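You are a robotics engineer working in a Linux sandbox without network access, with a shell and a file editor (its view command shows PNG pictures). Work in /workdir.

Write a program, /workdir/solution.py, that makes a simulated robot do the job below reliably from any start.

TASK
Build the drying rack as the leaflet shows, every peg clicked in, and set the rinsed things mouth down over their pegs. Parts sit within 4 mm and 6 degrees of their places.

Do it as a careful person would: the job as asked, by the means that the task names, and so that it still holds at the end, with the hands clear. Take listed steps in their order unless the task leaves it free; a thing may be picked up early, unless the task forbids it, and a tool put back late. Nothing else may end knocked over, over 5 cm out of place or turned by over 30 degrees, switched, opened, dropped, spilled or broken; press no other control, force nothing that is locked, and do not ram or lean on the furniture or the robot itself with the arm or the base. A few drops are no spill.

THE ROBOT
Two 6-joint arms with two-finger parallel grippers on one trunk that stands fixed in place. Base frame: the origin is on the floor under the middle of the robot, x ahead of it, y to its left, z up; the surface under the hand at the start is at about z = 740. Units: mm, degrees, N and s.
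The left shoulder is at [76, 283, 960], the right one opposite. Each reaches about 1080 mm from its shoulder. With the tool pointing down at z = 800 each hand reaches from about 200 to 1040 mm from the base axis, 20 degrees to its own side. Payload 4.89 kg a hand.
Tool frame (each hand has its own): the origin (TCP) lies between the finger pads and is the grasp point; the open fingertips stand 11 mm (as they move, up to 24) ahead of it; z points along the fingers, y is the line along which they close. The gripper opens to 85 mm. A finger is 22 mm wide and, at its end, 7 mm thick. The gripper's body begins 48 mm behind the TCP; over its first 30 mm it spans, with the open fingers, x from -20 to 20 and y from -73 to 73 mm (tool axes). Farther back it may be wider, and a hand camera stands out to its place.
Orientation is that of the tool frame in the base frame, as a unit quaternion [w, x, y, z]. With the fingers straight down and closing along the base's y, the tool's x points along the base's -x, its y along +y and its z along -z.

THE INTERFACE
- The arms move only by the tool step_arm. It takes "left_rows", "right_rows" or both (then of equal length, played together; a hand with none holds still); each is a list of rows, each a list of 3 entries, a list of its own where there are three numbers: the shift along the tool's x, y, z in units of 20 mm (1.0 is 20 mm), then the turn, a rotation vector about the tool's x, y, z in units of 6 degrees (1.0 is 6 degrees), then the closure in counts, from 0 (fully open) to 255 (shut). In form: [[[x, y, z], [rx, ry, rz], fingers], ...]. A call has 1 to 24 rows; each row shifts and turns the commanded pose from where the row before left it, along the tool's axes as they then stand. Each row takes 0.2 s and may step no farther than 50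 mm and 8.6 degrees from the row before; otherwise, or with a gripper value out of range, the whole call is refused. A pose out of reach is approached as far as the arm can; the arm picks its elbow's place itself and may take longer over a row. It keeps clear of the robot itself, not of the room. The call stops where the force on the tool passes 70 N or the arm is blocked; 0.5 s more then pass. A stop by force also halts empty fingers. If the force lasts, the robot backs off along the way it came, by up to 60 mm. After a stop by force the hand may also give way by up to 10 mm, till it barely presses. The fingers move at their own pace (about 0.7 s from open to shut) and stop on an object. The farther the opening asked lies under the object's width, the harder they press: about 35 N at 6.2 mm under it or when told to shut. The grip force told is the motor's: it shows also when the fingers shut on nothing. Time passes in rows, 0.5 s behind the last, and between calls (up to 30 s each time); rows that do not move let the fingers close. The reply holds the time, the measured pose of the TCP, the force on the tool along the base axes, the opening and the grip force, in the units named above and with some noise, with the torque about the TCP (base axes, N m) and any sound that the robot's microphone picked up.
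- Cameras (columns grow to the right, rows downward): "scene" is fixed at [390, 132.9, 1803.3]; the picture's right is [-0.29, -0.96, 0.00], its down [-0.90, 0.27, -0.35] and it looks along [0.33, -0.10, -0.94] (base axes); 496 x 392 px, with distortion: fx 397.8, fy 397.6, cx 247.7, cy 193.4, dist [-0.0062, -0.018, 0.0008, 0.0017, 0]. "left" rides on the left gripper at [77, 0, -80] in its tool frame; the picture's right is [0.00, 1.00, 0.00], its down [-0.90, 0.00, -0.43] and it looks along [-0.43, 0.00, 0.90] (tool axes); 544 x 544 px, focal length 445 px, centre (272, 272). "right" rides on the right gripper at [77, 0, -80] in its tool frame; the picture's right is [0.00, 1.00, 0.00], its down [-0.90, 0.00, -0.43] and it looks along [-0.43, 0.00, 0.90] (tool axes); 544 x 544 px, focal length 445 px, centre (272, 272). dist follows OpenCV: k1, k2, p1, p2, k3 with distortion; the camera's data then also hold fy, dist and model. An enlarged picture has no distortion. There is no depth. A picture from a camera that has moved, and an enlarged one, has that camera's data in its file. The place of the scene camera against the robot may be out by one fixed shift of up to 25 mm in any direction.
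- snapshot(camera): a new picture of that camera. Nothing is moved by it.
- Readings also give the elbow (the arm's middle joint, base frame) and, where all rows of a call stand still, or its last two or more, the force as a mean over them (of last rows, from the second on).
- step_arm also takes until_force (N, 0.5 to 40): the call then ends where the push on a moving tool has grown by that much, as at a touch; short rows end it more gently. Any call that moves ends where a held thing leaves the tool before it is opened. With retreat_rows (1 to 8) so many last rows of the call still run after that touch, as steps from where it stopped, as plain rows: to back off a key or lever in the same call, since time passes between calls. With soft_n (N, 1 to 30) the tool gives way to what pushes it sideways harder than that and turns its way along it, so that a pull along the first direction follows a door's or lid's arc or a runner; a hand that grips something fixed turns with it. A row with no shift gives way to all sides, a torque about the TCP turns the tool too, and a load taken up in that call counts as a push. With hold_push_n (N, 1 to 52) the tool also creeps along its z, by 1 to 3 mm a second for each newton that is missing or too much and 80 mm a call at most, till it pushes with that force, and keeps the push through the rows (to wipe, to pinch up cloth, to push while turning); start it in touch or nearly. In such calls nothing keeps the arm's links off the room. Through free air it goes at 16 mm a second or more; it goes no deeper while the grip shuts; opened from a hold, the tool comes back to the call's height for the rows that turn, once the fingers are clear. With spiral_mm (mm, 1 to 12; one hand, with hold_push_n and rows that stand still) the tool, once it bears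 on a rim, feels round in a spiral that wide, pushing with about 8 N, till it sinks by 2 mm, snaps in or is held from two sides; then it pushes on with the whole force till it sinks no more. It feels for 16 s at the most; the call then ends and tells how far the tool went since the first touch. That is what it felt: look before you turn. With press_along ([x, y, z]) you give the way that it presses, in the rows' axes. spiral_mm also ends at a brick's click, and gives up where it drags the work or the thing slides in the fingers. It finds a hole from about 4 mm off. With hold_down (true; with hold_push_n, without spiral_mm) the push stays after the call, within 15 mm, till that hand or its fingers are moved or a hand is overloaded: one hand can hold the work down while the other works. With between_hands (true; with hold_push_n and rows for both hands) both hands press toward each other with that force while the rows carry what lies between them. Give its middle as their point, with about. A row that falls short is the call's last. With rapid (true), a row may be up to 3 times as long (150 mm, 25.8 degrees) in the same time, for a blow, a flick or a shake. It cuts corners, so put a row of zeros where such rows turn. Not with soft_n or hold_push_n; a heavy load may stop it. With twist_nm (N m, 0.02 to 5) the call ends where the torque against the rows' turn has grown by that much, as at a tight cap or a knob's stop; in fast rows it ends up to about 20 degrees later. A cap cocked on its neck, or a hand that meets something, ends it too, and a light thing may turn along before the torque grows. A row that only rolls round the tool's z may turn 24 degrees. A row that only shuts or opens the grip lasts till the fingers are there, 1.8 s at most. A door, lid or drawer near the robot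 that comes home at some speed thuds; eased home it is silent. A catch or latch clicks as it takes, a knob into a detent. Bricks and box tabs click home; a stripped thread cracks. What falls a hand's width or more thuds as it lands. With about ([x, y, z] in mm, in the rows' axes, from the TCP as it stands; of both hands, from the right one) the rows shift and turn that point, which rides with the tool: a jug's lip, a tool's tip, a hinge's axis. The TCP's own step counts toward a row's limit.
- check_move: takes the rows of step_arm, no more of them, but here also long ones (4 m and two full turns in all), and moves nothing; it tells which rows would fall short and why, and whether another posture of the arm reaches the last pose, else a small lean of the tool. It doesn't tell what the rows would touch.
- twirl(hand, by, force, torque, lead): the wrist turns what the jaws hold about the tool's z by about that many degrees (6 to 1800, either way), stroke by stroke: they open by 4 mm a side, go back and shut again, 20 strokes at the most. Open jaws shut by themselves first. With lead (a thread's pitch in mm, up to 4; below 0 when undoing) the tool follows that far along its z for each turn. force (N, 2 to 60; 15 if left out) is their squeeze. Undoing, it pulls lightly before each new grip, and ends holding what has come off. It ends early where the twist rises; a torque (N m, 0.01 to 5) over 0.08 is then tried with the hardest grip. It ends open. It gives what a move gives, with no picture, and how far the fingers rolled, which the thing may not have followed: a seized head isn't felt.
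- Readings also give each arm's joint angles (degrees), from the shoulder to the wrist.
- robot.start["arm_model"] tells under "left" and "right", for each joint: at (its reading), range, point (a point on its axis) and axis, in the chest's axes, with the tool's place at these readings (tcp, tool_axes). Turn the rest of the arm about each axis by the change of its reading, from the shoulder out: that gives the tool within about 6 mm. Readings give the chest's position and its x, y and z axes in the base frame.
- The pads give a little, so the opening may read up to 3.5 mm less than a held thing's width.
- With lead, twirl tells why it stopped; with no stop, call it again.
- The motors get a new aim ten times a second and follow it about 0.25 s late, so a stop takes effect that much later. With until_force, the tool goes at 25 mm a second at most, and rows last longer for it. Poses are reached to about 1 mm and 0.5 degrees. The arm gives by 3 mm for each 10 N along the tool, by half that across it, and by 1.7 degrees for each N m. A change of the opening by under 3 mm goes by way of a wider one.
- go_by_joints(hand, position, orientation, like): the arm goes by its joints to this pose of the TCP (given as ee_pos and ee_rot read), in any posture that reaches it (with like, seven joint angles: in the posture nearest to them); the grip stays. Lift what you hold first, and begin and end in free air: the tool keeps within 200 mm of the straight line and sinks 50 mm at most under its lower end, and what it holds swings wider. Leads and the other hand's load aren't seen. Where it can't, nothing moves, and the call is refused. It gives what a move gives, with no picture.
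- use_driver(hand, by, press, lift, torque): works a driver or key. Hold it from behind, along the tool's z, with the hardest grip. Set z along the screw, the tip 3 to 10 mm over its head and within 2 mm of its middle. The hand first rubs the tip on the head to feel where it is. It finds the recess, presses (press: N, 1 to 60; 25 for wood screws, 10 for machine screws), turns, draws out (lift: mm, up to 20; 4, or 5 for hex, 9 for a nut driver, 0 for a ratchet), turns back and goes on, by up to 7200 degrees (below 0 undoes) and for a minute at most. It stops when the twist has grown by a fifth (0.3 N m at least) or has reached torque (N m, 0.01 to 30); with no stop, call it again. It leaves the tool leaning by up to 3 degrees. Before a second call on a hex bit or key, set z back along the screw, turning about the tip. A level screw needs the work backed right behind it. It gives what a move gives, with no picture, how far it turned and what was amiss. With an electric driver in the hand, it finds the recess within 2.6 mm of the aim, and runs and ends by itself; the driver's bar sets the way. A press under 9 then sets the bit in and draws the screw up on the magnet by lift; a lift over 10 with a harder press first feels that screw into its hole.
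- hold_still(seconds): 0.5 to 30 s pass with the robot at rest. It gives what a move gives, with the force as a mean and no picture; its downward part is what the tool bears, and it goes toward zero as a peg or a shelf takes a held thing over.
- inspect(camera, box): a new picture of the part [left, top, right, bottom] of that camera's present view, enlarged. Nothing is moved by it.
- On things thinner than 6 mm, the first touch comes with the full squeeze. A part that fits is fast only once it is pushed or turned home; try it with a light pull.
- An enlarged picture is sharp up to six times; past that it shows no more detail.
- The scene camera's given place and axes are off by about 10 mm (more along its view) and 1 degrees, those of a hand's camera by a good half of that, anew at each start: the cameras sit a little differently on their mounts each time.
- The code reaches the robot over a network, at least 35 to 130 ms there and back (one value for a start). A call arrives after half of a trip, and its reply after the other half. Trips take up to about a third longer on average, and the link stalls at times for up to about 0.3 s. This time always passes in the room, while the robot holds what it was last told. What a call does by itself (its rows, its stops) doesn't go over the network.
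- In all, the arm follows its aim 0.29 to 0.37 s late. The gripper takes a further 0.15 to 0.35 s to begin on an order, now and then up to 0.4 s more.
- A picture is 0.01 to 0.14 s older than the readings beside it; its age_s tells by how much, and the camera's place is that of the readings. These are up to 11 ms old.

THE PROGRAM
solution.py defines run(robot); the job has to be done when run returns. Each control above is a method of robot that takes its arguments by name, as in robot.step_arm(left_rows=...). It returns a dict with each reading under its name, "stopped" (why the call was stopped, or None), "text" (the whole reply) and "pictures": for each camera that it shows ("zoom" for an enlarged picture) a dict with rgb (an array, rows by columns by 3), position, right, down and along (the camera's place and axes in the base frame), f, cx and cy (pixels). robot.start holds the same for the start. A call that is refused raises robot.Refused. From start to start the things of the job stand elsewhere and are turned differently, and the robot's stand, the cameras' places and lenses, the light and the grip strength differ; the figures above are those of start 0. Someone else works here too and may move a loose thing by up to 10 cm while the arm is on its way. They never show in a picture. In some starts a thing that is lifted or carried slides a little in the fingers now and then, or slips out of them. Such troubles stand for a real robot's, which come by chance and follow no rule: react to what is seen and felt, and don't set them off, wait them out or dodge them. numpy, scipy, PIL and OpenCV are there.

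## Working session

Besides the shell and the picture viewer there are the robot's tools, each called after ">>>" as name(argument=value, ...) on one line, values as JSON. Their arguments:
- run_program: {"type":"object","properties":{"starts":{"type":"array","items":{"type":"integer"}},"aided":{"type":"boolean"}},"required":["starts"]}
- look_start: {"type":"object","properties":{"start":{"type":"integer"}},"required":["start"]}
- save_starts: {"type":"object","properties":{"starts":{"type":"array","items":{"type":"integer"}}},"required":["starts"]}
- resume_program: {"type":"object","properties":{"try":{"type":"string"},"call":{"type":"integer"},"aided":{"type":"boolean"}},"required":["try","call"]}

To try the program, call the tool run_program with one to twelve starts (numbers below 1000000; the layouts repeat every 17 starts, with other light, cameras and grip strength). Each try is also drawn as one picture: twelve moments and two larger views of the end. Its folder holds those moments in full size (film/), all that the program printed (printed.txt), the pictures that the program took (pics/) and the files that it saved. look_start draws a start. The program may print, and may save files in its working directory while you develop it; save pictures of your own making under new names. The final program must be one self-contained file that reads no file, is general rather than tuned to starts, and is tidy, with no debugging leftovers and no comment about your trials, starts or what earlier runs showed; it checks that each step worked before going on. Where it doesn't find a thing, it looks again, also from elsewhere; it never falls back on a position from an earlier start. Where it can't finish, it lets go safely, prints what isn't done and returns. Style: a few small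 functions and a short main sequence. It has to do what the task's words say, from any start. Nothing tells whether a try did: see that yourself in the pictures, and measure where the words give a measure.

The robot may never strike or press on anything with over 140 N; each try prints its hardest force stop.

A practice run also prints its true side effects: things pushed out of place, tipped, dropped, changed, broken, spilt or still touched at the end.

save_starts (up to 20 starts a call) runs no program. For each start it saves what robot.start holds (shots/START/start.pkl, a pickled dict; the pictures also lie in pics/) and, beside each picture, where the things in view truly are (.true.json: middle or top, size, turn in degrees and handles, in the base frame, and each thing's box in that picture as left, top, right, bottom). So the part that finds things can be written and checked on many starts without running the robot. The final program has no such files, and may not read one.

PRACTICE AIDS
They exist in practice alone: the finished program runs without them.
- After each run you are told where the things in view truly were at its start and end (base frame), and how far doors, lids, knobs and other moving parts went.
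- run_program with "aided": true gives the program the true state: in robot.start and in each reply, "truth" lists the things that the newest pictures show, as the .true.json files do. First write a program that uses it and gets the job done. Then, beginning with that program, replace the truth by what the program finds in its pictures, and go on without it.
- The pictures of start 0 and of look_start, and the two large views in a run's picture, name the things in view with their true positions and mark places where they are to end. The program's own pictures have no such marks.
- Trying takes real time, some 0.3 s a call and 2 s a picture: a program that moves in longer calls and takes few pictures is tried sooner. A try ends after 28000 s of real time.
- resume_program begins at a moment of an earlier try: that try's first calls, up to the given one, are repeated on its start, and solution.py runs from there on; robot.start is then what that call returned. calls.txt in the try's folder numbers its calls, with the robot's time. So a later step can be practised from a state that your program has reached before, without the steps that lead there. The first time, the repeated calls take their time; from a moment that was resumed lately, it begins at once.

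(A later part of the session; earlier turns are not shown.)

```bash
cd /workdir; cat dev/p1.py dev/p2.py
```

```text
"""Build the drying rack and set the rinsed things mouth down over its pegs.

The hand cameras are calibrated on the deck's slots, and every thing is found by fitting its outline to their pictures.
A height map of all that stands on the table decides the grips and the ways. Each part is looked at once it is set.

Lengths are in mm and angles in degrees. A pose is a pair (position, rotation matrix) in the base frame.
"""
from contextlib import suppress
from dataclasses import dataclass
from functools import lru_cache
from itertools import combinations, pairwise, product

import cv2
import numpy as np
from scipy.optimize import least_squares
from scipy.spatial.transform import Rotation

X, Y, Z = np.eye(3)
TABLE = 740.0
OPEN = 86.5
DOWN = np.diag([-1.0, 1.0, -1.0])


class Trouble(Exception):
    """A step did not work out."""


# ---------------------------------------------------------------- geometry

def unit(v):
    return v / np.maximum(np.linalg.norm(v, axis=-1, keepdims=True), 1e-9)


def turn(axis, degrees=1.0):
    return Rotation.from_rotvec(np.asarray(axis, float) * degrees, degrees=True).as_matrix()


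def angle(a, b):
    return np.degrees(np.arccos(np.clip(unit(a) @ unit(b), -1, 1)))


def gap_xy(a, b):
    return np.hypot(*(np.asarray(a)[:2] - np.asarray(b)[:2]))


def yaw_of(pose):
    return np.degrees(np.arctan2(pose[1][1, 0], pose[1][0, 0]))


def frame(axis):
    """A rotation whose z is the axis and whose y is level."""
    y = np.cross(Z, axis)
    y = unit(y) if np.linalg.norm(y) > 1e-6 else Y
    return np.column_stack([np.cross(y, axis), y, axis])


def aligned(rotation, axis):
    """The rotation, tipped the shortest way to bring its z onto the axis."""
    return turn(unit(np.cross(rotation[:, 2], axis)), angle(rotation[:, 2], axis)) @ rotation


def place(pose, points):
    return pose[0] + np.asarray(points, float) @ pose[1].T


def lowest(pose, points):
    return place(pose, points)[:, 2].min()


def chain(a, b):
    return place(a, b[0]), a[1] @ b[1]


def inverse(pose):
    return -pose[0] @ pose[1], pose[1].T


def shifted(pose, by):
    return pose[0] + by, pose[1]


def backed(pose, distance):
    return shifted(pose, -distance * pose[1][:, 2])


def rolled(pose, degrees):
    return pose[0], pose[1] @ turn(Z, degrees)


def nudged(pose, step):
    """The pose after a shift (step[:3]) and a turn (step[3:]) along its own axes."""
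    return chain(pose, (step[:3], turn(step[3:])))


# ---------------------------------------------------------------- arms

UPPER_ARM, FOREARM, WRIST_OFFSET, WRIST_LINK, TOOL_LENGTH = 425, 392, 134, 100, 242
CAMERA = np.array([77, 0, -80.0]), np.column_stack([Y, (-0.903, 0, -0.43), (-0.43, 0, 0.903)])


def counts(gap):
    return int(np.clip((OPEN - gap) / 0.342, 0, 255))


def tip_reach(gap):
    """How far the fingertips stand ahead of the TCP at this opening."""
    return np.interp(gap, [0, 11, 31, 52, 70, 85], [24, 24.3, 23.5, 20.5, 16.3, 11])


class Arm:
    """One arm: its kinematics, its camera's correction and the thing that it holds, in the tool's frame."""

    def __init__(self, robot, name):
        self.robot, self.name, self.side = robot, name, 1 if name == "left" else -1
        self.base = np.add(robot.start["chest position"], robot.start["arm_model"][name]["point"][0])
        self.reply, self.gap, self.held = robot.start, OPEN, None
        self.lens, self.balance = np.zeros(6), np.ones(3, np.float32)

    def read(self, key):
        return np.array(self.reply[f"{self.name}_{key}"], float)

    @property
    def pose(self):
        return self.read("ee_pos"), Rotation.from_quat(np.roll(self.read("ee_rot"), -1)).as_matrix()

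    @property
    def grips(self):
        """Whether something keeps the fingers from closing as far as they were told to."""
        return self.read("finger_gap") > self.gap + 2 and self.read("finger_force") > 3

    def bearing(self, point):
        return np.degrees(np.arctan2(point[1] - self.base[1], point[0] - self.base[0]))

    def posture(self, pose):
        """The wrist's heading, pitch, swing and roll; the room to the nearest joint limit; the wrist's joints."""
        along = pose[1][:, 2]
        v = pose[0] - TOOL_LENGTH * along - self.base
        heading = np.arctan2(v[1], v[0]) + self.side * np.arcsin(min(1, WRIST_OFFSET / np.hypot(v[0], v[1])))
        c, s = np.cos(heading), np.sin(heading)
        ahead, aside = along[0] * c + along[1] * s, along[1] * c - along[0] * s
        pitch = np.arctan2(-ahead, -along[2])
        link = np.array([c * np.cos(pitch), s * np.cos(pitch), -np.sin(pitch)])
        out, up = v[0] * c + v[1] * s - WRIST_LINK * np.cos(pitch), v[2] - WRIST_LINK * link[2]
        span = (out ** 2 + up ** 2 - UPPER_ARM ** 2 - FOREARM ** 2) / (2 * UPPER_ARM * FOREARM)
        elbow = np.arccos(min(max(span, -1), 1))
        shoulder = np.arctan2(out, up) - np.arctan2(FOREARM * np.sin(elbow), UPPER_ARM + FOREARM * np.cos(elbow))
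        roll = np.arctan2(-link @ pose[1][:, 1], -link @ pose[1][:, 0])
        wrist = np.degrees([heading, pitch, np.arcsin(min(max(aside, -1), 1)), roll])
        elbow, bend = np.degrees([elbow, shoulder + elbow - pitch])
        margin = min(elbow - 14, 150 - elbow, bend + 55, 262 - bend, 72 - abs(wrist[2]), 172 - abs(wrist[3]))
        return wrist, margin, self.base + [v, v - WRIST_LINK * link, (out * c, out * s, up)]

    def path(self, waypoints, stride):
        """Poses on straight lines through the waypoints, the wrist's joints turning evenly."""
        poses = []
        for start, end in pairwise(waypoints):
            a, b = self.posture(start)[0], self.posture(end)[0]
            way = end[0] - start[0]
            n = int(max(np.linalg.norm(way) / stride, np.abs(b - a).sum() / 8.2)) + 1
            poses += [(start[0] + way * t, orientation(a + (b - a) * t)) for t in np.arange(1, n + 1) / n]
        return poses

    def row(self, start, end):
        shift, rotation = chain(inverse(start), end)
        twist = Rotation.from_matrix(rotation).as_rotvec(degrees=True)
        return [(shift / 20).tolist(), (twist / 6).tolist(), counts(self.gap)]

    def move(self, *waypoints, stride=45.0, **options):
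        """Runs through the waypoints. Returns why the move stopped early, if it did."""
        poses = [self.pose] + self.path((self.pose, *waypoints), stride)
        rows = [self.row(start, end) for start, end in pairwise(poses)]
        for i in range(0, len(rows), 24):
            if stopped := self.step(rows[i:i + 24], **options):
                return stopped
        return None

    def step(self, rows, **options):
        try:
            self.reply = self.robot.step_arm(**{f"{self.name}_rows": rows}, **options)
        except self.robot.Refused as refusal:
            raise Trouble(refusal) from refusal
        return self.reply["stopped"] or ("out of reach" if "out of reach" in self.reply["text"] else None)

    def go(self, *waypoints, **options):
        """A move that has to get to its end."""
        if stopped := self.move(*waypoints, **options):
            raise Trouble(stopped)

    def creep(self, pose, points=(24 * Z,), within=0.5, **options):
        """Closes in on a pose by short moves, till these points of the tool are in place or the move is stopped."""
        for _ in range(4 + int(np.linalg.norm(pose[0] - self.pose[0]) / 9)):
            way = pose[0] - self.pose[0]
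            if np.linalg.norm((place(pose, points) - place(self.pose, points)) * (1, 1, 0.5), axis=1).max() < within:
                break
            if stopped := self.move((self.pose[0] + unit(way) * min(9, np.linalg.norm(way)), pose[1]), **options):
                return stopped
        return None

    def stay(self, rows=1, **options):
        return self.step([[[0, 0, 0], [0, 0, 0], counts(self.gap)]] * rows, **options)

    def fingers(self, gap):
        """Sets the opening and returns the one reached."""
        self.gap = gap
        self.stay()
        return float(self.read("finger_gap"))

    def look(self, at=None, radius=None):
        """A picture of the hand's camera: the whole view, or enlarged round a point."""
        if at is None:
            return View(self.robot.snapshot(camera=self.name)["pictures"][self.name], self)
        x, y, depth = place(inverse(nudged(chain(self.pose, CAMERA), self.lens)), at)
        half = int(np.clip(445 * radius / depth, 46, 272))
        u, v = np.clip(272 + 445 * np.array([x, y]) / depth, half, 544 - half).astype(int).tolist()
        reply = self.robot.inspect(camera=self.name, box=[u - half, v - half, u + half, v + half])
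        return View(reply["pictures"]["zoom"], self)

    def viewpoint(self, target, distance, yaw=0, lean=0, swing=0, across=0, down=0):
        """The tool pose from which the camera sees the target, or a point beside it, in the middle of its view."""
        rotation = orientation([self.bearing(target) + self.side * yaw, lean, self.side * swing, 0])
        return target - rotation @ place(CAMERA, (-self.side * across, -down, distance)), rotation


def orientation(wrist):
    heading, pitch, swing, roll = wrist
    return Rotation.from_euler("ZYX", [heading, pitch, swing], degrees=True).as_matrix() @ turn(Z, roll) @ DOWN


# ---------------------------------------------------------------- pictures

class View:
    """A picture of a hand's camera, with the camera's place as corrected."""

    def __init__(self, picture, arm):
        self.raw, self.balance, self.size = picture["rgb"], arm.balance, np.array(picture["rgb"].shape[1::-1])
        self.f, self.centre = picture["f"], np.array([picture["cx"], picture["cy"]]) - 0.5
        axes = np.column_stack([picture["right"], picture["down"], picture["along"]])
        self.stated = np.array(picture["position"], float), Rotation.from_matrix(axes).as_matrix()
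        self.pose = nudged(self.stated, arm.lens)

    @property
    def rgb(self):
        return cv2.GaussianBlur(np.float32(self.raw), (0, 0), 0.6) * self.balance

    @property
    def gray(self):
        return self.rgb @ np.full(3, 1 / 3, np.float32) + 1

    def pixels(self, points, pose=None):
        position, axes = pose or self.pose
        local = (points - position) @ axes
        return self.centre + self.f * local[..., :2] / np.maximum(local[..., 2:], 1)

    def shows(self, points):
        pixels = self.pixels(points)
        return np.all((pixels > 2) & (pixels < self.size - 3), axis=-1)

    def sample(self, image, points):
        """The values of an image of this view at these points; 0 where they do not show."""
        u, v = np.clip(self.pixels(points), 0, self.size - 1).astype(int).T
        return (image[v, u].T * self.shows(points)).T

    def rays(self, pixels):
        flat = (np.asarray(pixels, float) - self.centre) / self.f
        return unit(np.concatenate([flat, np.ones_like(flat[..., :1])], axis=-1) @ self.pose[1].T)

    def on_level(self, pixels, z):
        rays = self.rays(pixels)
        return self.pose[0] + rays * (z - self.pose[0][2]) / np.minimum(rays[..., 2:], -1e-3)

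    def scale(self, point):
        """Pixels for one mm at this point."""
        return self.f / max((point - self.pose[0]) @ self.pose[1][:, 2], 1)


def blobs(mask, least=6):
    """The pixel coordinates of each connected patch."""
    count, labels, stats, _ = cv2.connectedComponentsWithStats(mask.astype(np.uint8))
    for i in range(1, count):
        left, top, width, height, area = stats[i]
        if area >= least:
            yield np.argwhere(labels[top:top + height, left:left + width] == i)[:, ::-1] + [left, top]


# ---------------------------------------------------------------- the deck

DECK_TOP = TABLE + 20
SLOTS = np.array([(side * (40 + 12 * i), 7, 0) for side in (-1, 1) for i in range(7)], float)
HOLES = np.array([(x, 44, 0) for x in (-90, -30, 30, 90)] + [(x, -40, 0) for x in (-80, 0, 80)], float)
FIN = np.array([0, 6, 22.0])


def deck_marks(view, z):
    """The pixels of the middles of dark slots and of round holes in a pale surface at this height."""
    gray, size = view.gray, int(14 * view.f / (view.pose[0][2] - z)) | 1
    paper = cv2.morphologyEx(gray, cv2.MORPH_CLOSE, np.ones((size, size), np.uint8))
    ink = 1 - gray / paper
    slots, holes = [], []
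    for pixels in blobs((ink > 0.3) & (paper > 70)):
        if pixels.min() < 2 or np.any(pixels > view.size - 3):
            continue
        points = view.on_level(pixels, z)
        narrow, long = np.sqrt(12 * np.abs(np.linalg.eigvalsh(np.cov(points[:, :2].T))))
        middle = view.pixels(np.average(points, axis=0, weights=ink[pixels[:, 1], pixels[:, 0]]))
        if 22.5 < long < 30 and 1.5 < narrow < 5.5:
            slots.append(middle)
        elif 4 < narrow and long < 10:
            holes.append(middle)
    return np.reshape(slots, (-1, 2)), np.reshape(holes, (-1, 2))


def distances(a, b):
    return np.linalg.norm(a[:, None] - b[None], axis=2)


def spot_deck(view, z=DECK_TOP):
    """The rough pose of the deck from its slots and holes in one picture, or None."""
    marks = deck_marks(view, z)
    best, pose = 0, None
    if len(marks[0]) < 6 or len(marks[1]) < 2:
        return None
    for level in z + np.arange(-12, 13, 4):
        slots, holes = (view.on_level(pixels, level) for pixels in marks)
        for i, j in np.argwhere(abs(distances(slots, slots) - 48) < 1.5):
            rotation = turn(Z, np.degrees(np.arctan2(*(slots[j] - slots[i])[1::-1])))
            for slot in SLOTS:
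                guess = slots[i] - rotation @ slot, rotation
                slot_hits = np.clip(1.1 - distances(place(guess, SLOTS), slots).min(axis=1) / 5, 0, 1).sum()
                hole_hits = np.clip(1.5 - distances(place(guess, HOLES), holes).min(axis=1) / 6, 0, 1).sum()
                if slot_hits > 5 and hole_hits > 1.5 and slot_hits + hole_hits > best:
                    best, pose = slot_hits + hole_hits, guess
    return pose


def match_slots(view, deck):
    """The slots that show near where this deck pose has them: their deck coordinates and pixels."""
    pixels = deck_marks(view, deck[0][2])[0]
    apart = distances(view.on_level(pixels, deck[0][2]), place(deck, SLOTS))
    near = apart.min(axis=1) < 4
    return SLOTS[apart.argmin(axis=1)[near]], pixels[near]


def calibrate(arm, views):
    """Corrects the place and the colours of the arm's camera from pictures of the deck. Returns the deck's pose."""
    seen = [(view, deck) for view in views if (deck := spot_deck(view))]
    if len(seen) < 4:
        raise Trouble("the deck shows in too few pictures")
    matches = [(view, *match_slots(view, deck)) for view, deck in seen]

    def misses(x):
        deck = nudged(seen[0][1], x[6:])
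        parts = [(view.pixels(place(deck, slots), nudged(view.stated, x[:6])) - pixels).ravel()
                 for view, slots, pixels in matches]
        return np.concatenate(parts + [x[:3] / 100, x[3:6] / 10, x[9:10]])

    fit = least_squares(misses, least_squares(misses, np.zeros(12)).x, loss="cauchy", f_scale=0.5)
< truncated lines 357-440 >
...heights):
        return np.interp(heights, *self.profile.T, left=-1, right=-1)

    def blocks(self, points, sight, reach):
        """Whether the lines of sight through these points meet the thing within this range."""
        x, y, z = (points + sight * np.arange(*reach, 0.7)[:, None, None]).T
        return np.any(np.hypot(x, y) < self.radius(z) - 0.2, axis=1)

    def seen_from(self, eye):
        """The edges that show from this place in the xz plane, each with its side against the background, if any."""
        s, r, rise, flare = np.vstack([stroke(a, b, 2.5) for a, b in pairwise(self.profile) if b[0] > a[0]]).T
        c = (r + flare / rise * (eye[2] - s)) / max(eye[0], 1e-3)
        n = np.sqrt(np.clip(1 - c * c, 0, 1))
        sides = np.column_stack([r * c, r * n, s, flare * c, flare * n, rise])[n > 0]
        edges = np.vstack([self.rings, sides, sides * [1, -1, 1, 1, -1, 1]])
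        if not self.hollow:
            edges = edges[~self.blocks(edges[:, :3], unit(eye - edges[:, :3]), (0.7, 70))]
        points, sight = edges[:, :3], unit(eye - edges[:, :3])
        across = np.cross(sight, edges[:, 3:])
        left, right = (self.blocks(points + side * unit(across), sight, (-70, 70)) for side in (0.9, -0.9))
        overlap = np.exp(-(distances(sight, sight) * 280 / 1.5) ** 2) * (unit(across) @ unit(across).T) ** 2
        steps = edges[:, 3:] / np.maximum(1, overlap @ np.linalg.norm(across, axis=1) / 2.7)[:, None]
        return np.column_stack([points, steps, 1.0 * left - right])

    def outline(self, eyes):
        tilts = np.degrees(np.arccos(unit(eyes)[:, 2]))
        return self.looks[np.rint(tilts / 2).astype(int)], turn(np.degrees(np.arctan2(eyes[:, 1:2], eyes[:, :1])) * Z)

    def depth(self, axis):
        """How far it reaches below its middle."""
        return np.max(self.profile @ [-axis[2], np.hypot(axis[0], axis[1])])


TALL_PEG = Kind("tall peg", [(0, 4), (8, 4), (8, 11), (12, 11), (12, 6.3), (54, 6.3), (59, 4.3), (62, 1.5)],
                (0, 95), 110, (220, 0.5), leans=(35, 66))
SHORT_PEG = Kind("short peg", [(0, 4), (8, 4), (8, 7.5), (12, 7.5), (12, 6.2), (26, 6.2), (29.7, 4.7), (32, 2)],
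                 (0, 95), 52, (24, 0.55), leans=(35, 66))
FUNNEL = Kind("funnel", [(0, 25.1), (4, 25.1), (33.5, 6.3), (56, 5.2)], (0, 110), 160, (47, 0.55),
              leans=(35, 75, 145), rings=[(56, 4)])
POT = Kind("pot", [(0, 16), (33.7, 16), (36, 14)], (180, 0, 90), 110, (344, 0.24),
           leans=(55, 125), rings=[(0, 14.4)])
CUP = Kind("cup", [(0, 20.5), (42, 16)], (180, 0, 96), 240, leans=(60, 130), squeeze=6.5, hollow=True,
           rings=[(10.5, 19.4), (17.3, 18.6), (24.2, 17.9), (31.2, 17.1), (40.5, 15.3)])
CUP_FROM_AFAR = Kind("cup", [(0, 20.5), (42, 16)], (180,), 125, hollow=True, rings=[(40.5, 15.3)])
BOTTLE = Kind("bottle", [(0, 9.2), (15, 9.2), (15, 11), (17.3, 11), (19, 10), (26, 17), (78.5, 17), (79.5, 15.5)],
              (180, 0, 90), 180, leans=(62, 118),
              rings=[(0, 7.6), (37.6, 17), (39, 17), (40.5, 17), (50.8, 17), (52.3, 17), (53.6, 17)])

SLOPE = np.array([0, 0.5, 0.866])
LEAFLET = Shape([stroke((x, 0, 3), (x, 0, 3) + 280 * SLOPE, 20) for x in (-210, -201, -101, 0, 101, 201, 210)]
                + [stroke((-210, 0, 3) + up * SLOPE, (210, 0, 3) + up * SLOPE, 20) for up in (0, 7, 140)],
                [(x, y, min(4 + 1.732 * y, 265)) for x, y in grid((-210, 0), (210, 195), 1.0)])
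DECK = Shape([rectangle(0 * Z, 123, 73)] + [rectangle(slot, 1.5, 13, 4) for slot in SLOTS],
             [slab(0 * Z, 123, 73), slab(FIN, 22, 4), slab(-4 * Z, 129, 79)])
PLAIN_TRAY = Shape([rectangle(11 * Z, 114, 129, 16)], [tray_skin(114, 129, 12)])
BAR_TRAY = Shape([rectangle(11 * Z, 139, 129, 16), rectangle((0, 90, 18), 131, 18, 16)],
                 [tray_skin(139, 129, 12), slab((0, 90, 18), 131, 18)])


def stain(view, colour):
    """How much each pixel has of this colour, from 0 to 1."""
    hue, saturation, value = cv2.split(cv2.cvtColor(view.rgb, cv2.COLOR_RGB2HSV))
    off = abs((hue - colour[0] + 180) % 360 - 180)
    return np.clip([(14 - off) / 4, saturation / colour[1] * 1.6 - 0.6, value / 12 - 1], 0, 1).prod(axis=0)


def packed(field):
    return np.uint8(np.clip(field * 64 + 128.5, 0, 255))


def unpacked(field):
    return np.float32(field) / 64 - 2


@lru_cache(maxsize=100)
def edge_field(view, colour, shrink):
    """For each pixel, packed: the strength and doubled direction of its edge, then the slope of the colour's patch."""
    if shrink > 1:
        return packed(cv2.GaussianBlur(unpacked(edge_field(view, colour, shrink // 2)), (0, 0), 1.7)[::2, ::2] * 1.75)
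    if colour:
        patch = cv2.GaussianBlur(stain(view, colour), (0, 0), 1)
        edges = unpacked(edge_field(view, None, 1)) * cv2.dilate(patch, np.ones((5, 5)))[..., None]
        return packed(np.dstack([edges * 0.5, *(2 * slope for slope in np.gradient(patch))]))
    gx, gy = (cv2.Scharr(np.sqrt(view.rgb + 8), -1, *order, scale=1 / 32) for order in ((1, 0), (0, 1)))
    energy = (gx * gx + gy * gy).sum(axis=2)
    field = np.dstack([(gy * gy - gx * gx).sum(axis=2), -2 * (gx * gy).sum(axis=2)])
    nearby = cv2.dilate(energy, np.ones((5, 5))) + 5 * np.median(energy) + 1e-4
    return packed(cv2.GaussianBlur(field / nearby[..., None], (0, 0), 1) * 1.6)


def explained(shape, view, positions, rotations, blur):
    """For each of many poses, the length of the shape's outline that lies on edges, less some of the rest."""
    outline, spin = shape.outline(np.einsum("ni,nij->nj", view.pose[0] - positions, rotations))
    axes = np.float32(view.pose[1].T @ rotations @ spin)
    middles = np.float32((positions - view.pose[0]) @ view.pose[1])
    x, y, depth = (axes @ outline[:, :3] + middles[..., None]).transpose(1, 0, 2)
    dx, dy, dz = (axes @ outline[:, 3:6]).transpose(1, 0, 2)
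    x, y = x / np.maximum(depth, 1), y / np.maximum(depth, 1)
    dx, dy = dx - x * dz, dy - y * dz
    shrink = 2 ** round(np.log2(np.clip(blur * view.scale(positions.mean(axis=0)), 1, 32)))
    f, cx, cy = np.float32([view.f, *view.centre]) / shrink
    field = edge_field(view, shape.colour, shrink)
    found = unpacked(cv2.remap(field, x * f + cx, y * f + cy, cv2.INTER_LINEAR, borderValue=[128] * 4))
    length = np.sqrt(dx * dx + dy * dy) + 1e-6
    score = (found[..., 0] * (dx * dx - dy * dy) + found[..., 1] * 2 * dx * dy) / length - DOUBT * length
    if shape.colour:
        score += outline[:, 6] * (found[..., 3] * dy - found[..., 2] * dx)
    return score.sum(axis=1)


def refine(shape, views, pose, spread, blurs=(1.8, 0.9, 0.45, 0.25)):
    """Searches round a pose, by steps of about this spread along and about its own axes, for the best fit."""
    mean, scatter = np.zeros(6), np.eye(6)
    for blur in np.repeat(blurs, 8):
        trials = mean + RANDOM.standard_normal((200, 6)) @ scatter
        steps = trials * spread
        positions, rotations = place(pose, steps[:, :3]), pose[1] @ turn(steps[:, 3:])
        scores = sum(explained(shape, view, positions, rotations, blur) for view in views)
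        elite = trials[np.argsort(scores)[-40:]] - mean
        mean = mean + elite.mean(axis=0)
        scatter = np.linalg.cholesky(0.6 * elite.T @ elite / 40 + 0.4 * scatter.T @ scatter).T
    return nudged(pose, mean * spread)


def support(shape, views, positions, rotation, blur):
    """The length of outline found for each of these places, as a mean of the two pictures that show the most of it."""
    scores = np.zeros((len(views) + 2, len(positions)))
    for view, row in zip(views, scores):
        shown = np.flatnonzero(view.shows(positions))
        for part in np.array_split(shown, len(shown) // 500 + 1) if len(shown) else ():
            row[part] = explained(shape, view, positions[part], np.tile(rotation, (len(part), 1, 1)), blur)
    return np.sqrt(np.sort(scores, axis=0)[-2:].prod(axis=0))


@dataclass(eq=False)
class Thing:
    kind: Kind
    pose: tuple

    @property
    def axis(self):
        return self.pose[1][:, 2]

    @property
    def skin(self):
        return place(self.pose, self.kind.skin)

    @property
    def ends(self):
        return place(self.pose, [-self.kind.length / 2 * Z, self.kind.length / 2 * Z])

    @property
    def bottom(self):
        return self.pose[0][2] - self.kind.depth(self.axis)

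    def covers(self, point, view):
        """Whether the point lies behind, in or before the thing in this picture."""
        eye, point = place(inverse(self.pose), [view.pose[0], point])
        return self.kind.blocks(point, unit(eye - point), (-120, 120))[0]

    def rated(self, views):
        """How well the pictures bear the thing out; about 1 for close ones."""
        return support(self.kind, views, self.pose[0][None], self.pose[1], 0.5)[0] / self.kind.plain


def facing(views, point, most):
    """The pictures that show the point nearest to their middle."""
    showing = [view for view in views if view.shows(point)]
    return sorted(showing, key=lambda view: angle(point - view.pose[0], view.pose[1][:, 2]))[:most]


def measure(kind, views, pose):
    """Fits a thing that is near this pose. An upright one is taken to stand plumb unless it clearly leans."""
    views = facing(views, pose[0], 5)
    thing = Thing(kind, refine(kind, views, pose, np.array([2, 2, 2, 7, 7, 0])) if views else pose)
    if views and abs(thing.axis[2]) > 0.96:
        guess = thing.pose[0], aligned(pose[1], Z * np.sign(thing.axis[2]))
        plumb = Thing(kind, refine(kind, views, guess, np.array([1, 1, 1, 0, 0, 0]), (0.45, 0.25)))
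        return plumb if 1.08 * plumb.rated(views) > thing.rated(views) else thing
    return thing


def right_way_round(thing, views):
    """Turns a fitted pot over if need be: its outline is much the same from both ends, but its mouth shows dark."""
    vote = 0
    for view, end in product(views, (-1, 1)):
        if thing.kind is POT and angle(view.pose[0] - thing.pose[0], end * thing.axis) < 65:
            rings = (place(thing.pose, circle(end * POT.length / 2 * Z, radius)[:, :3]) for radius in (9, 15))
            inside, rim = (np.median(view.sample(view.gray, ring)) + 1 for ring in rings)
            vote += end * (inside / rim - 0.82)
    return thing if vote >= 0 else measure(POT, views, chain(thing.pose, (0 * Z, DOWN)))


def likely_spots(kind, views, spots):
    """Those of the spots where two pictures show the thing's colour or, for glass, any edges."""
    return spots[sum(view.sample(signs(view, kind.colour), spots) for view in views) >= 2]


@lru_cache(maxsize=24)
def signs(view, colour):
    if colour:
        return stain(view, colour) > 0.5
    return cv2.GaussianBlur(np.linalg.norm(unpacked(edge_field(view, None, 1)), axis=2), (0, 0), view.f / 40) > 0.11


def find(kind, views, area, count, tilts, step):
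    """The best matches for a kind of thing that rests at one of these tilts on the ground of an area."""
    guesses = []
    for tilt, floor in product(tilts, TABLE + np.array([2, 11, 19]) if kind.colour else [area[:, 2:]]):
        spots = likely_spots(kind, views, area * (X + Y) + (floor + kind.depth(turn(Y, tilt) @ Z)) * Z)
        for heading in range(0, 360, 20) if tilt % 180 else [0]:
            rotation = frame(turn(Z, heading) @ turn(Y, tilt) @ Z)
            scores = support(kind, views, spots, rotation, step / 2)
            guesses += [(scores[i], spots[i], rotation) for i in np.argsort(-scores)[:60]]
    chosen = []
    for _, spot, rotation in sorted(guesses, key=lambda guess: -guess[0]):
        near = [other[1][:, 2] for other in chosen if gap_xy(spot, other[0]) < kind.length / 3]
        if len(near) < 3 and len(chosen) < 3 * count + 3 and all(angle(rotation[:, 2], axis) > 50 for axis in near):
            chosen.append((spot, rotation))
    things = [measure(kind, views, pose) for pose in chosen]
    return sorted((thing for thing in things if -5 < thing.bottom - TABLE < 28), key=lambda thing: -thing.rated(views))


def strange_detail(view, known):
    """For each pixel above the fingers, how much fine detail there is round it that no known point accounts for."""
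    shade = np.sqrt(view.gray + 8)
    detail, free = abs(shade - cv2.GaussianBlur(shade, (0, 0), 1.5)), np.ones_like(shade)
    u, v = view.pixels(known[view.shows(known)]).astype(int).T
    free[v, u], free[355:] = 0, 0
    return cv2.GaussianBlur((detail > 8 * np.median(detail)) * cv2.erode(free, np.ones((21, 21))), (0, 0), 12)


def strange_spots(views, area, known):
    """The few places in the area where two pictures show the most of something unknown, each with how much."""
    spots = area + 18 * Z
    scores = np.sort([view.sample(strange_detail(view, known), spots) for view in views], axis=0)[-2]
    for _ in range(5):
        spot = spots[scores.argmax()]
        yield scores.max(), spot
        scores[np.linalg.norm(spots - spot, axis=1) < 70] = 0


def locate(shape, views, area, headings, z=TABLE):
    """The pose of a fixture that stands level in this area."""
    spots, guesses = np.column_stack([area, np.full(len(area), z)]), []
    if not len(area):
        raise Trouble("a tray does not show")
    for rotation in turn(Z, np.array(headings)[:, None]):
        scores = np.zeros(len(spots))
        for view in views:
            near = np.flatnonzero(np.linalg.norm(spots - view.on_level(view.centre, TABLE), axis=1) < 330)
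            if len(near):
                scores[near] += explained(shape, view, spots[near], np.tile(rotation, (len(near), 1, 1)), 6).clip(0)
        guesses.append((scores.max(), spots[scores.argmax()], rotation))
    fits = [refine(shape, facing(views, spot, 6) or views, (spot, rotation), np.array([4, 4, 0, 0, 0, 2]), (4, 2, 0.5))
            for _, spot, rotation in sorted(guesses, key=lambda guess: -guess[0])[:4]]
    scores = [sum(explained(shape, view, fit[0][None], fit[1][None], 1)[0].clip(0) for view in views) for fit in fits]
    return refine(shape, views, fits[np.argmax(scores)], np.array([1, 1, 0, 0, 0, 0.5]), (1, 0.5))


def dark_spots(views, area):
    """The spots of the area where most pictures show something dark on the table."""
    spots, votes = np.column_stack([area, np.full(len(area), TABLE)]), 0
    for view in views:
        darkness = 0.55 * np.percentile(view.gray, 90) - cv2.blur(view.gray, (91, 91))
        votes += view.sample(np.sign(darkness), spots)
    return area[votes > 0]


def spot_drip_tray(view):
    """The pose of the largest teal patch, and whether it has the drip tray's size. None if there is no large one."""
    teal = cv2.morphologyEx(np.uint8(stain(view, (180, 0.25)) > 0.5), cv2.MORPH_OPEN, np.ones((7, 7)))
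    pixels = max(blobs(teal, 6000), key=len, default=None)
    if pixels is None:
        return None
    middle, size, degrees = cv2.minAreaRect(np.float32(view.on_level(pixels, TABLE + 15)[:, :2]))
    pose = np.array([*middle, TABLE]), turn(Z, degrees + 90 * (size[0] < size[1]))
    return pose, np.allclose(sorted(size), (157, 257), atol=4.5)
```

```bash
cd /workdir; cat dev/p3.py
```

```text
# ---------------------------------------------------------------- room for the hands

def block(x, y, z, step):
    """Points on the faces of a box in the tool's frame, and on its mirror image."""
    axes = [np.linspace(low, high, int((high - low) / step) + 2) for low, high in (x, y, z)]
    points = np.stack(np.meshgrid(*axes), axis=-1).reshape(-1, 3)
    points = points[np.any((points == points.min(axis=0)) | (points == points.max(axis=0)), axis=1)]
    return np.vstack([points, points * [1, -1, 1]])


@lru_cache
def hand(width, gap):
    """Points round the hand as it comes in along its z with this opening and closes to this width."""
    tip = tip_reach(width)
    return np.vstack([block((-11, 11), (width / 2, gap / 2 + 7.5), (tip - 19, tip + 0.8), 3),
                      block((-13.5, 13.5), (width / 2, gap / 2 + 22), (tip - 35, tip - 18), 5),
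                      block((-20, 20), (0, gap / 2 + 36), (-45, tip - 34), 7),
                      block((-22, 22), (0, 75), (-130, -38), 10), block((-40, 40), (0, 44), (-150, -60), 12),
                      block((56, 98), (0, 21), (-170, -55), 12), block((-64, -38), (0, 20), (-170, -85), 12),
                      block((-48, 48), (0, 48), (-240, -150), 16)])


JOINT_BALL = np.vstack([circle(-z * Z, r, 25)[:, :3] for z, r in ((0, 62), (40, 55), (65, 25))])


class Ground:
    """Maps of the heights of all that stands on the table, in tenths of a mm, with ever wider margins round it."""

    CORNER, SIZE, WIDENINGS, CLEAR = np.array([150, -850]), (1050, 1650), (0, 1, 1, 2, 4, 6), 7

    def __init__(self, skins):
        points, heights = np.vstack(skins), np.full(self.SIZE, 10 * TABLE, np.int16)
        np.maximum.at(heights, self.cells(points), np.int16(10 * points[:, 2]))
        heights = cv2.morphologyEx(heights, cv2.MORPH_CLOSE, np.ones((3, 3)))
        self.maps = [cv2.erode(heights, cv2.getStructuringElement(cv2.MORPH_CROSS, (3, 3))) - 20]
        for radius in self.WIDENINGS:
            heights = cv2.dilate(heights, cv2.getStructuringElement(cv2.MORPH_ELLIPSE, (2 * radius + 1,) * 2))
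            self.maps.append(heights)

    def cells(self, points):
        return tuple(np.clip(np.rint(points[:, :2] - self.CORNER).astype(int), 0, np.subtract(self.SIZE, 1)).T)

    def height(self, points):
        return self.maps[2][self.cells(points)] / 10

    def room(self, points):
        """How many of the margins the points keep: 0 if they hit something, 1 if they may brush it, up to CLEAR."""
        cells, levels = self.cells(points), 10 * points[:, 2]
        return next((i for i, heights in enumerate(self.maps) if np.any(heights[cells] > levels)), len(self.maps))

    def room_for(self, arm, poses, shape):
        """The least room for the hand and the wrist at these poses; 0 if one is out of reach."""
        postures = [arm.posture(pose) for pose in poses]
        if min(margin for _, margin, _ in postures) < 0:
            return 0
        balls = [joint + JOINT_BALL for _, _, joints in postures for joint in joints]
        return self.room(np.vstack([place(pose, shape) for pose in poses] + balls))

    def clear_for(self, arm, pose, headroom):
        """Whether the open hand at this pose would be clear of everything even if it were this much lower."""
        return self.room_for(arm, [shifted(pose, -headroom * Z)], hand(0, OPEN)) == self.CLEAR


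# ---------------------------------------------------------------- grips

@dataclass(frozen=True, eq=False)
class Grip:
    """The tool's pose in a thing's frame, the thing's width there, and how far this grip falls behind the best."""
    pose: tuple
    width: float
    cost: float


def across(kind, width, slants, heights, bites):
    """Grips across the axis, slanting away from the head. The tips go `bite` past the axis, `height` over the foot."""
    for slant, (i, height), (j, bite) in product(slants, enumerate(heights), enumerate(bites)):
        rotation = turn(Y, slant) @ DOWN
        position = (height - kind.length / 2) * Z + rotation[:, 2] * (bite - tip_reach(width))
        yield Grip((position, rotation), width, abs((slant + 45) % 90 - 45) / 4 + i + 4 * j)


def askew(kind, width, heights, bites):
    """Grips from the side, for which the bite counts from the corner of the pads."""
    for slant in (90, -90, 75, -75, 105, -105, 60, -60, 120, -120):
        cos, sin = abs(turn(Z, slant)[0, :2])
        yield from across(kind, width, [slant], heights, (np.array(bites) - 11 * cos) / sin)


def endwise(kind):
    """Grips from end to end, if need be with the edge or the corner of the pads."""
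    for offset, bite, dip, skew in product((0, 4, -4, 7, -7, 9, -9), (4.5, 3, 1.5), (0, 5, -5), (0, 8, -8)):
        rotation = turn(X, 90) @ DOWN @ turn((dip, 0, skew))
        head = np.array([offset, kind.length / 2, tip_reach(kind.length) - bite])
        foot = head - kind.length * rotation[2]
        inside = min(11 - abs(offset), bite, 12.5 - abs(foot[0]), tip_reach(kind.length) + 1.5 - foot[2])
        if inside > 1:
            cost = 34 - 5 * inside + (abs(dip) + abs(skew)) / 4
            yield Grip((kind.length / 2 * Z - rotation @ head, rotation), kind.length, cost)


# Grips with which a thing can be set on the rack, passed to the other hand, or only shifted to a freer place.
SIDEWAYS, FOOT_ON = (90, -90), (180, 165, -165)
SETTING = {TALL_PEG: [*across(TALL_PEG, 12.5, (0, 15, -15, 30, -30), [50], [11])],
           SHORT_PEG: [*across(SHORT_PEG, 12.5, (0, 15, -15, 28, -28), [23], [8.5])],
           FUNNEL: [*across(FUNNEL, 11.5, (0, 15, -15), [47], [10])],
           POT: [*across(POT, 32, [0], [27], [11])],
           CUP: [*across(CUP, 37, [0], [30], [11])],
           BOTTLE: [*across(BOTTLE, 33.5, (0, 15, -15, 30, -30), [69], [11])]}
PASSING = {TALL_PEG: [*across(TALL_PEG, 12.5, SIDEWAYS, [24.5], (7, 4.5))],
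           SHORT_PEG: [*across(SHORT_PEG, 8, SIDEWAYS, [-4.7], (4.5, 3))],
           FUNNEL: [*across(FUNNEL, 51, SIDEWAYS, [-4], (12, 6))],
           POT: [*across(POT, 32, FOOT_ON, [6], [11]), *across(POT, 32, SIDEWAYS, [1], [11])],
           CUP: [*across(CUP, 41, FOOT_ON, [7], [11]), *across(CUP, 41, SIDEWAYS, [3], [12])],
           BOTTLE: [*across(BOTTLE, 33.5, FOOT_ON, [30], [11]), *across(BOTTLE, 33.5, SIDEWAYS, [38], (12, 6))]}
SHIFTING = {TALL_PEG: [*askew(TALL_PEG, 12.5, (38, 28, 47, 55), (7, 4.5, 3)), *endwise(TALL_PEG)],
            SHORT_PEG: [*askew(SHORT_PEG, 14, (22, 14, 28), (4.5, 2.5)), *endwise(SHORT_PEG)],
            FUNNEL: [*askew(FUNNEL, 11.5, [48], (5, 3))],
            POT: [*askew(POT, 32, (18, 8, 28), (10, 5)), *endwise(POT)],
            CUP: [*askew(CUP, 39, [18], (10, 5)), *endwise(CUP)],
            BOTTLE: [*askew(BOTTLE, 33.5, (50, 40, 66), (10, 5)), *askew(BOTTLE, 18.4, [3], (5, 3))]}


# ---------------------------------------------------------------- planning

HOVER, LIFT = 80, 125
ROOM_WORTH = (-np.inf, -75, -55, -25, -8, 0, 5, 8)
SLACKS = ((18, 0), (10, 4), (5, 10))
MEETING_SPOTS = np.array([*product((460, 560, 660), (-120, 0, 120), (900, 1000))], float)


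@dataclass
class Stance:
    """A pose in which an arm grips or lets go, with the opening to use."""
    worth: float = -np.inf
    arm: Arm = None
    pose: tuple = None
    grip: Grip = None
    gap: float = None


def best(stances):
    return max(stances, key=lambda stance: stance.worth, default=Stance())


def stance_at(arm, ground, pose, grip):
    tilt = angle(pose[1][:, 2], -Z)
    if tilt > 55:
        return Stance()
    wrist, margin, _ = arm.posture(pose)
    margin = min(margin, arm.posture(backed(pose, HOVER))[1], arm.posture(shifted(pose, LIFT * Z))[1])
    if margin < 3:
        return Stance()
    crossing = max(0, -arm.side * pose[0][1])
    worth = 0.4 * min(margin, 25) - 0.25 * tilt - 0.02 * abs(wrist[3]) - 0.01 * crossing - grip.cost
    return best(Stance(worth - cost + ROOM_WORTH[ground.room_for(arm, [pose], hand(grip.width, grip.width + slack))],
                       arm, pose, grip, grip.width + slack) for slack, cost in SLACKS)


def best_stance(arm, ground, pose, grips, step=10):
    """The best way for the arm to hold a round thing at this pose."""
    pose = pose[0], frame(pose[1][:, 2])
    return best(stance_at(arm, ground, chain(rolled(pose, roll), grip.pose), grip)
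                for grip, roll in product(grips, range(0, 360, step)))


def plan(arms, ground, thing, goal):
    """How to pick the thing up, and how to set it at its goal. The second is None if it must be shifted first."""
    routes = []
    for arm, other in (arms, arms[::-1]):
        setting = {grip: best_stance(arm, ground, goal, [grip]) for grip in SETTING[thing.kind]}
        routes += [(best_stance(arm, ground, thing.pose, [grip]), put, 0) for grip, put in setting.items()]
        routes += [(best_stance(other, ground, thing.pose, PASSING[thing.kind]), best(setting.values()), 12)]
    pick, put, cost = max(routes, key=lambda route: route[0].worth + route[1].worth - route[2])
    if pick.worth < -15 or put.worth == -np.inf:
        grips = SETTING[thing.kind] + PASSING[thing.kind] + SHIFTING[thing.kind]
        shift = best(best_stance(arm, ground, thing.pose, grips, 5) for arm in arms)
        if shift.worth > pick.worth + 15 or put.worth == -np.inf:
            pick, put = shift, None
    if pick.worth == -np.inf:
        raise Trouble(f"there is no room to grip the {thing.kind.name}")
    return pick, put


def plan_meeting(giver, taker, ground, grip):
    """The thing's pose for the handover, and how far round it from the giver the taker grips."""
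    giving = inverse(giver.held.pose)
    rolls = (90, 270) if giving[1][2, 2] > 0.7 else (0,) if giving[0][0] > 0 else (180,)
    options = []
    for spot, bearing, tilt, spin in product(MEETING_SPOTS, range(-60, 61, 20), (45, 65, 85), range(0, 360, 45)):
        pose = rolled((spot, frame(turn(Z, 90 * taker.side + bearing) @ turn(Y, tilt) @ Z)), spin)
        wrist, margin, joints = giver.posture(chain(pose, giving))
        for roll in rolls if margin > 8 else ():
            near, far = (taker.posture(backed(chain(rolled(pose, roll), grip.pose), back)) for back in (0, HOVER))
            if distances(joints, near[2]).min() > 300:
                worth = min(margin, near[1], far[1], 30) - 0.02 * (abs(wrist[3]) + abs(near[0][3])) - 0.05 * spot[2]
                options.append((worth, pose, roll))
    for _, pose, roll in sorted(options, key=lambda option: -option[0]):
        grasps = (giver, chain(pose, giving)), (taker, chain(rolled(pose, roll), grip.pose))
        if all(ground.clear_for(arm, backed(grasp, back), 25) for arm, grasp in grasps for back in (0, HOVER)):
            return pose, roll
    raise Trouble("there is no room to pass the thing from hand to hand")


def plan_views(arm, ground, target):
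    """Two poses, well apart, from which the arm's camera sees the target close up."""
    options = []
    for distance, yaw, lean, swing in product((235, 290), range(-90, 91, 30), (0, -20, 20), (0, -20, 20)):
        pose = arm.viewpoint(target, distance, yaw, lean, swing)
        sight = place(pose, CAMERA[0]) - target
        ray = target + np.linspace(0.1, 1, 60)[:, None] * sight
        if lowest(pose, hand(0, OPEN)) > TABLE + 108 and ground.clear_for(arm, pose, 10):
            cost = distance / 10 + abs(yaw) / 15 + (abs(lean) + abs(swing)) / 8 + 8 * (Ground.CLEAR - ground.room(ray))
            options.append((cost + max(0, 10 - arm.posture(pose)[1]), sight, pose))
    if len(options) < 2:
        raise Trouble("there is no room for a close look")
    pairs = [(a[0] + b[0] - min(angle(a[1], b[1]), 45), a[2], b[2]) for a, b in combinations(options, 2)]
    _, *poses = min(pairs, key=lambda pair: pair[0])
    return sorted(poses, key=lambda pose: np.linalg.norm(pose[1] - arm.pose[1]))


def possible_ways(arm, shape, goal):
    """Ways up and across to above the goal: straight, drawn in toward the robot, or by way of the arm's own side."""
    for level, limit in ((120, 650), (170, 650), (240, 560)):
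        up, down = (shifted(pose, max(0, TABLE + level - lowest(pose, shape)) * Z) for pose in (arm.pose, goal))
        yield [up, down]
        yield [up, *(shifted(pose, (limit - pose[0][0]) * X) for pose in (up, down) if pose[0][0] > limit), down]
        yield [up, (np.array([450, 300 * arm.side, max(up[0][2], down[0][2])]), DOWN), down]


def plan_way(arm, ground, goal):
    """Waypoints that take the hand over all that stands on the table to the goal."""
    shape = np.vstack([hand(0, OPEN)[::2]] + ([arm.held.skin[::10]] if arm.held else []))
    most, chosen = 1, None
    for way in possible_ways(arm, shape, goal):
        room = ground.room_for(arm, [shifted(pose, -10 * Z) for pose in arm.path(way, 20)], shape)
        if room > most:
            most, chosen = room, way
        if most == Ground.CLEAR:
            break
    if not chosen:
        raise Trouble("there is no free way for the arm")
    return chosen + [goal]


def plan_rest(arm, ground):
    """A pose in which the arm can leave what it holds on a free patch of the table."""
    kind = arm.held.kind
    spots = np.pad(grid((420, -300), (620, 300), 20), ((0, 0), (0, 1)))
    rings = np.vstack([circle(0 * Z, radius, 6)[:, :3] for radius in range(5, 110, 5)])
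    free = [np.linalg.norm(rings[ground.height(spot + rings) > TABLE], axis=1).min(initial=110) for spot in spots]
    spot = spots[np.argmax(free - 0.03 * abs(spots[:, 1] - 100 * arm.side))]
    grip, stances = Grip(inverse(arm.held.pose), float(arm.read("finger_gap")) // 1, 0), []
    for tilt, bearing in product(kind.rests, range(0, 360, 45)):
        axis = turn(Z, bearing) @ turn(Y, tilt) @ Z
        stances.append(best_stance(arm, ground, (spot + (TABLE + 3 + kind.depth(axis)) * Z, frame(axis)), [grip]))
    if best(stances).worth == -np.inf:
        raise Trouble(f"there is no room to put the {kind.name} down")
    return best(stances)
```

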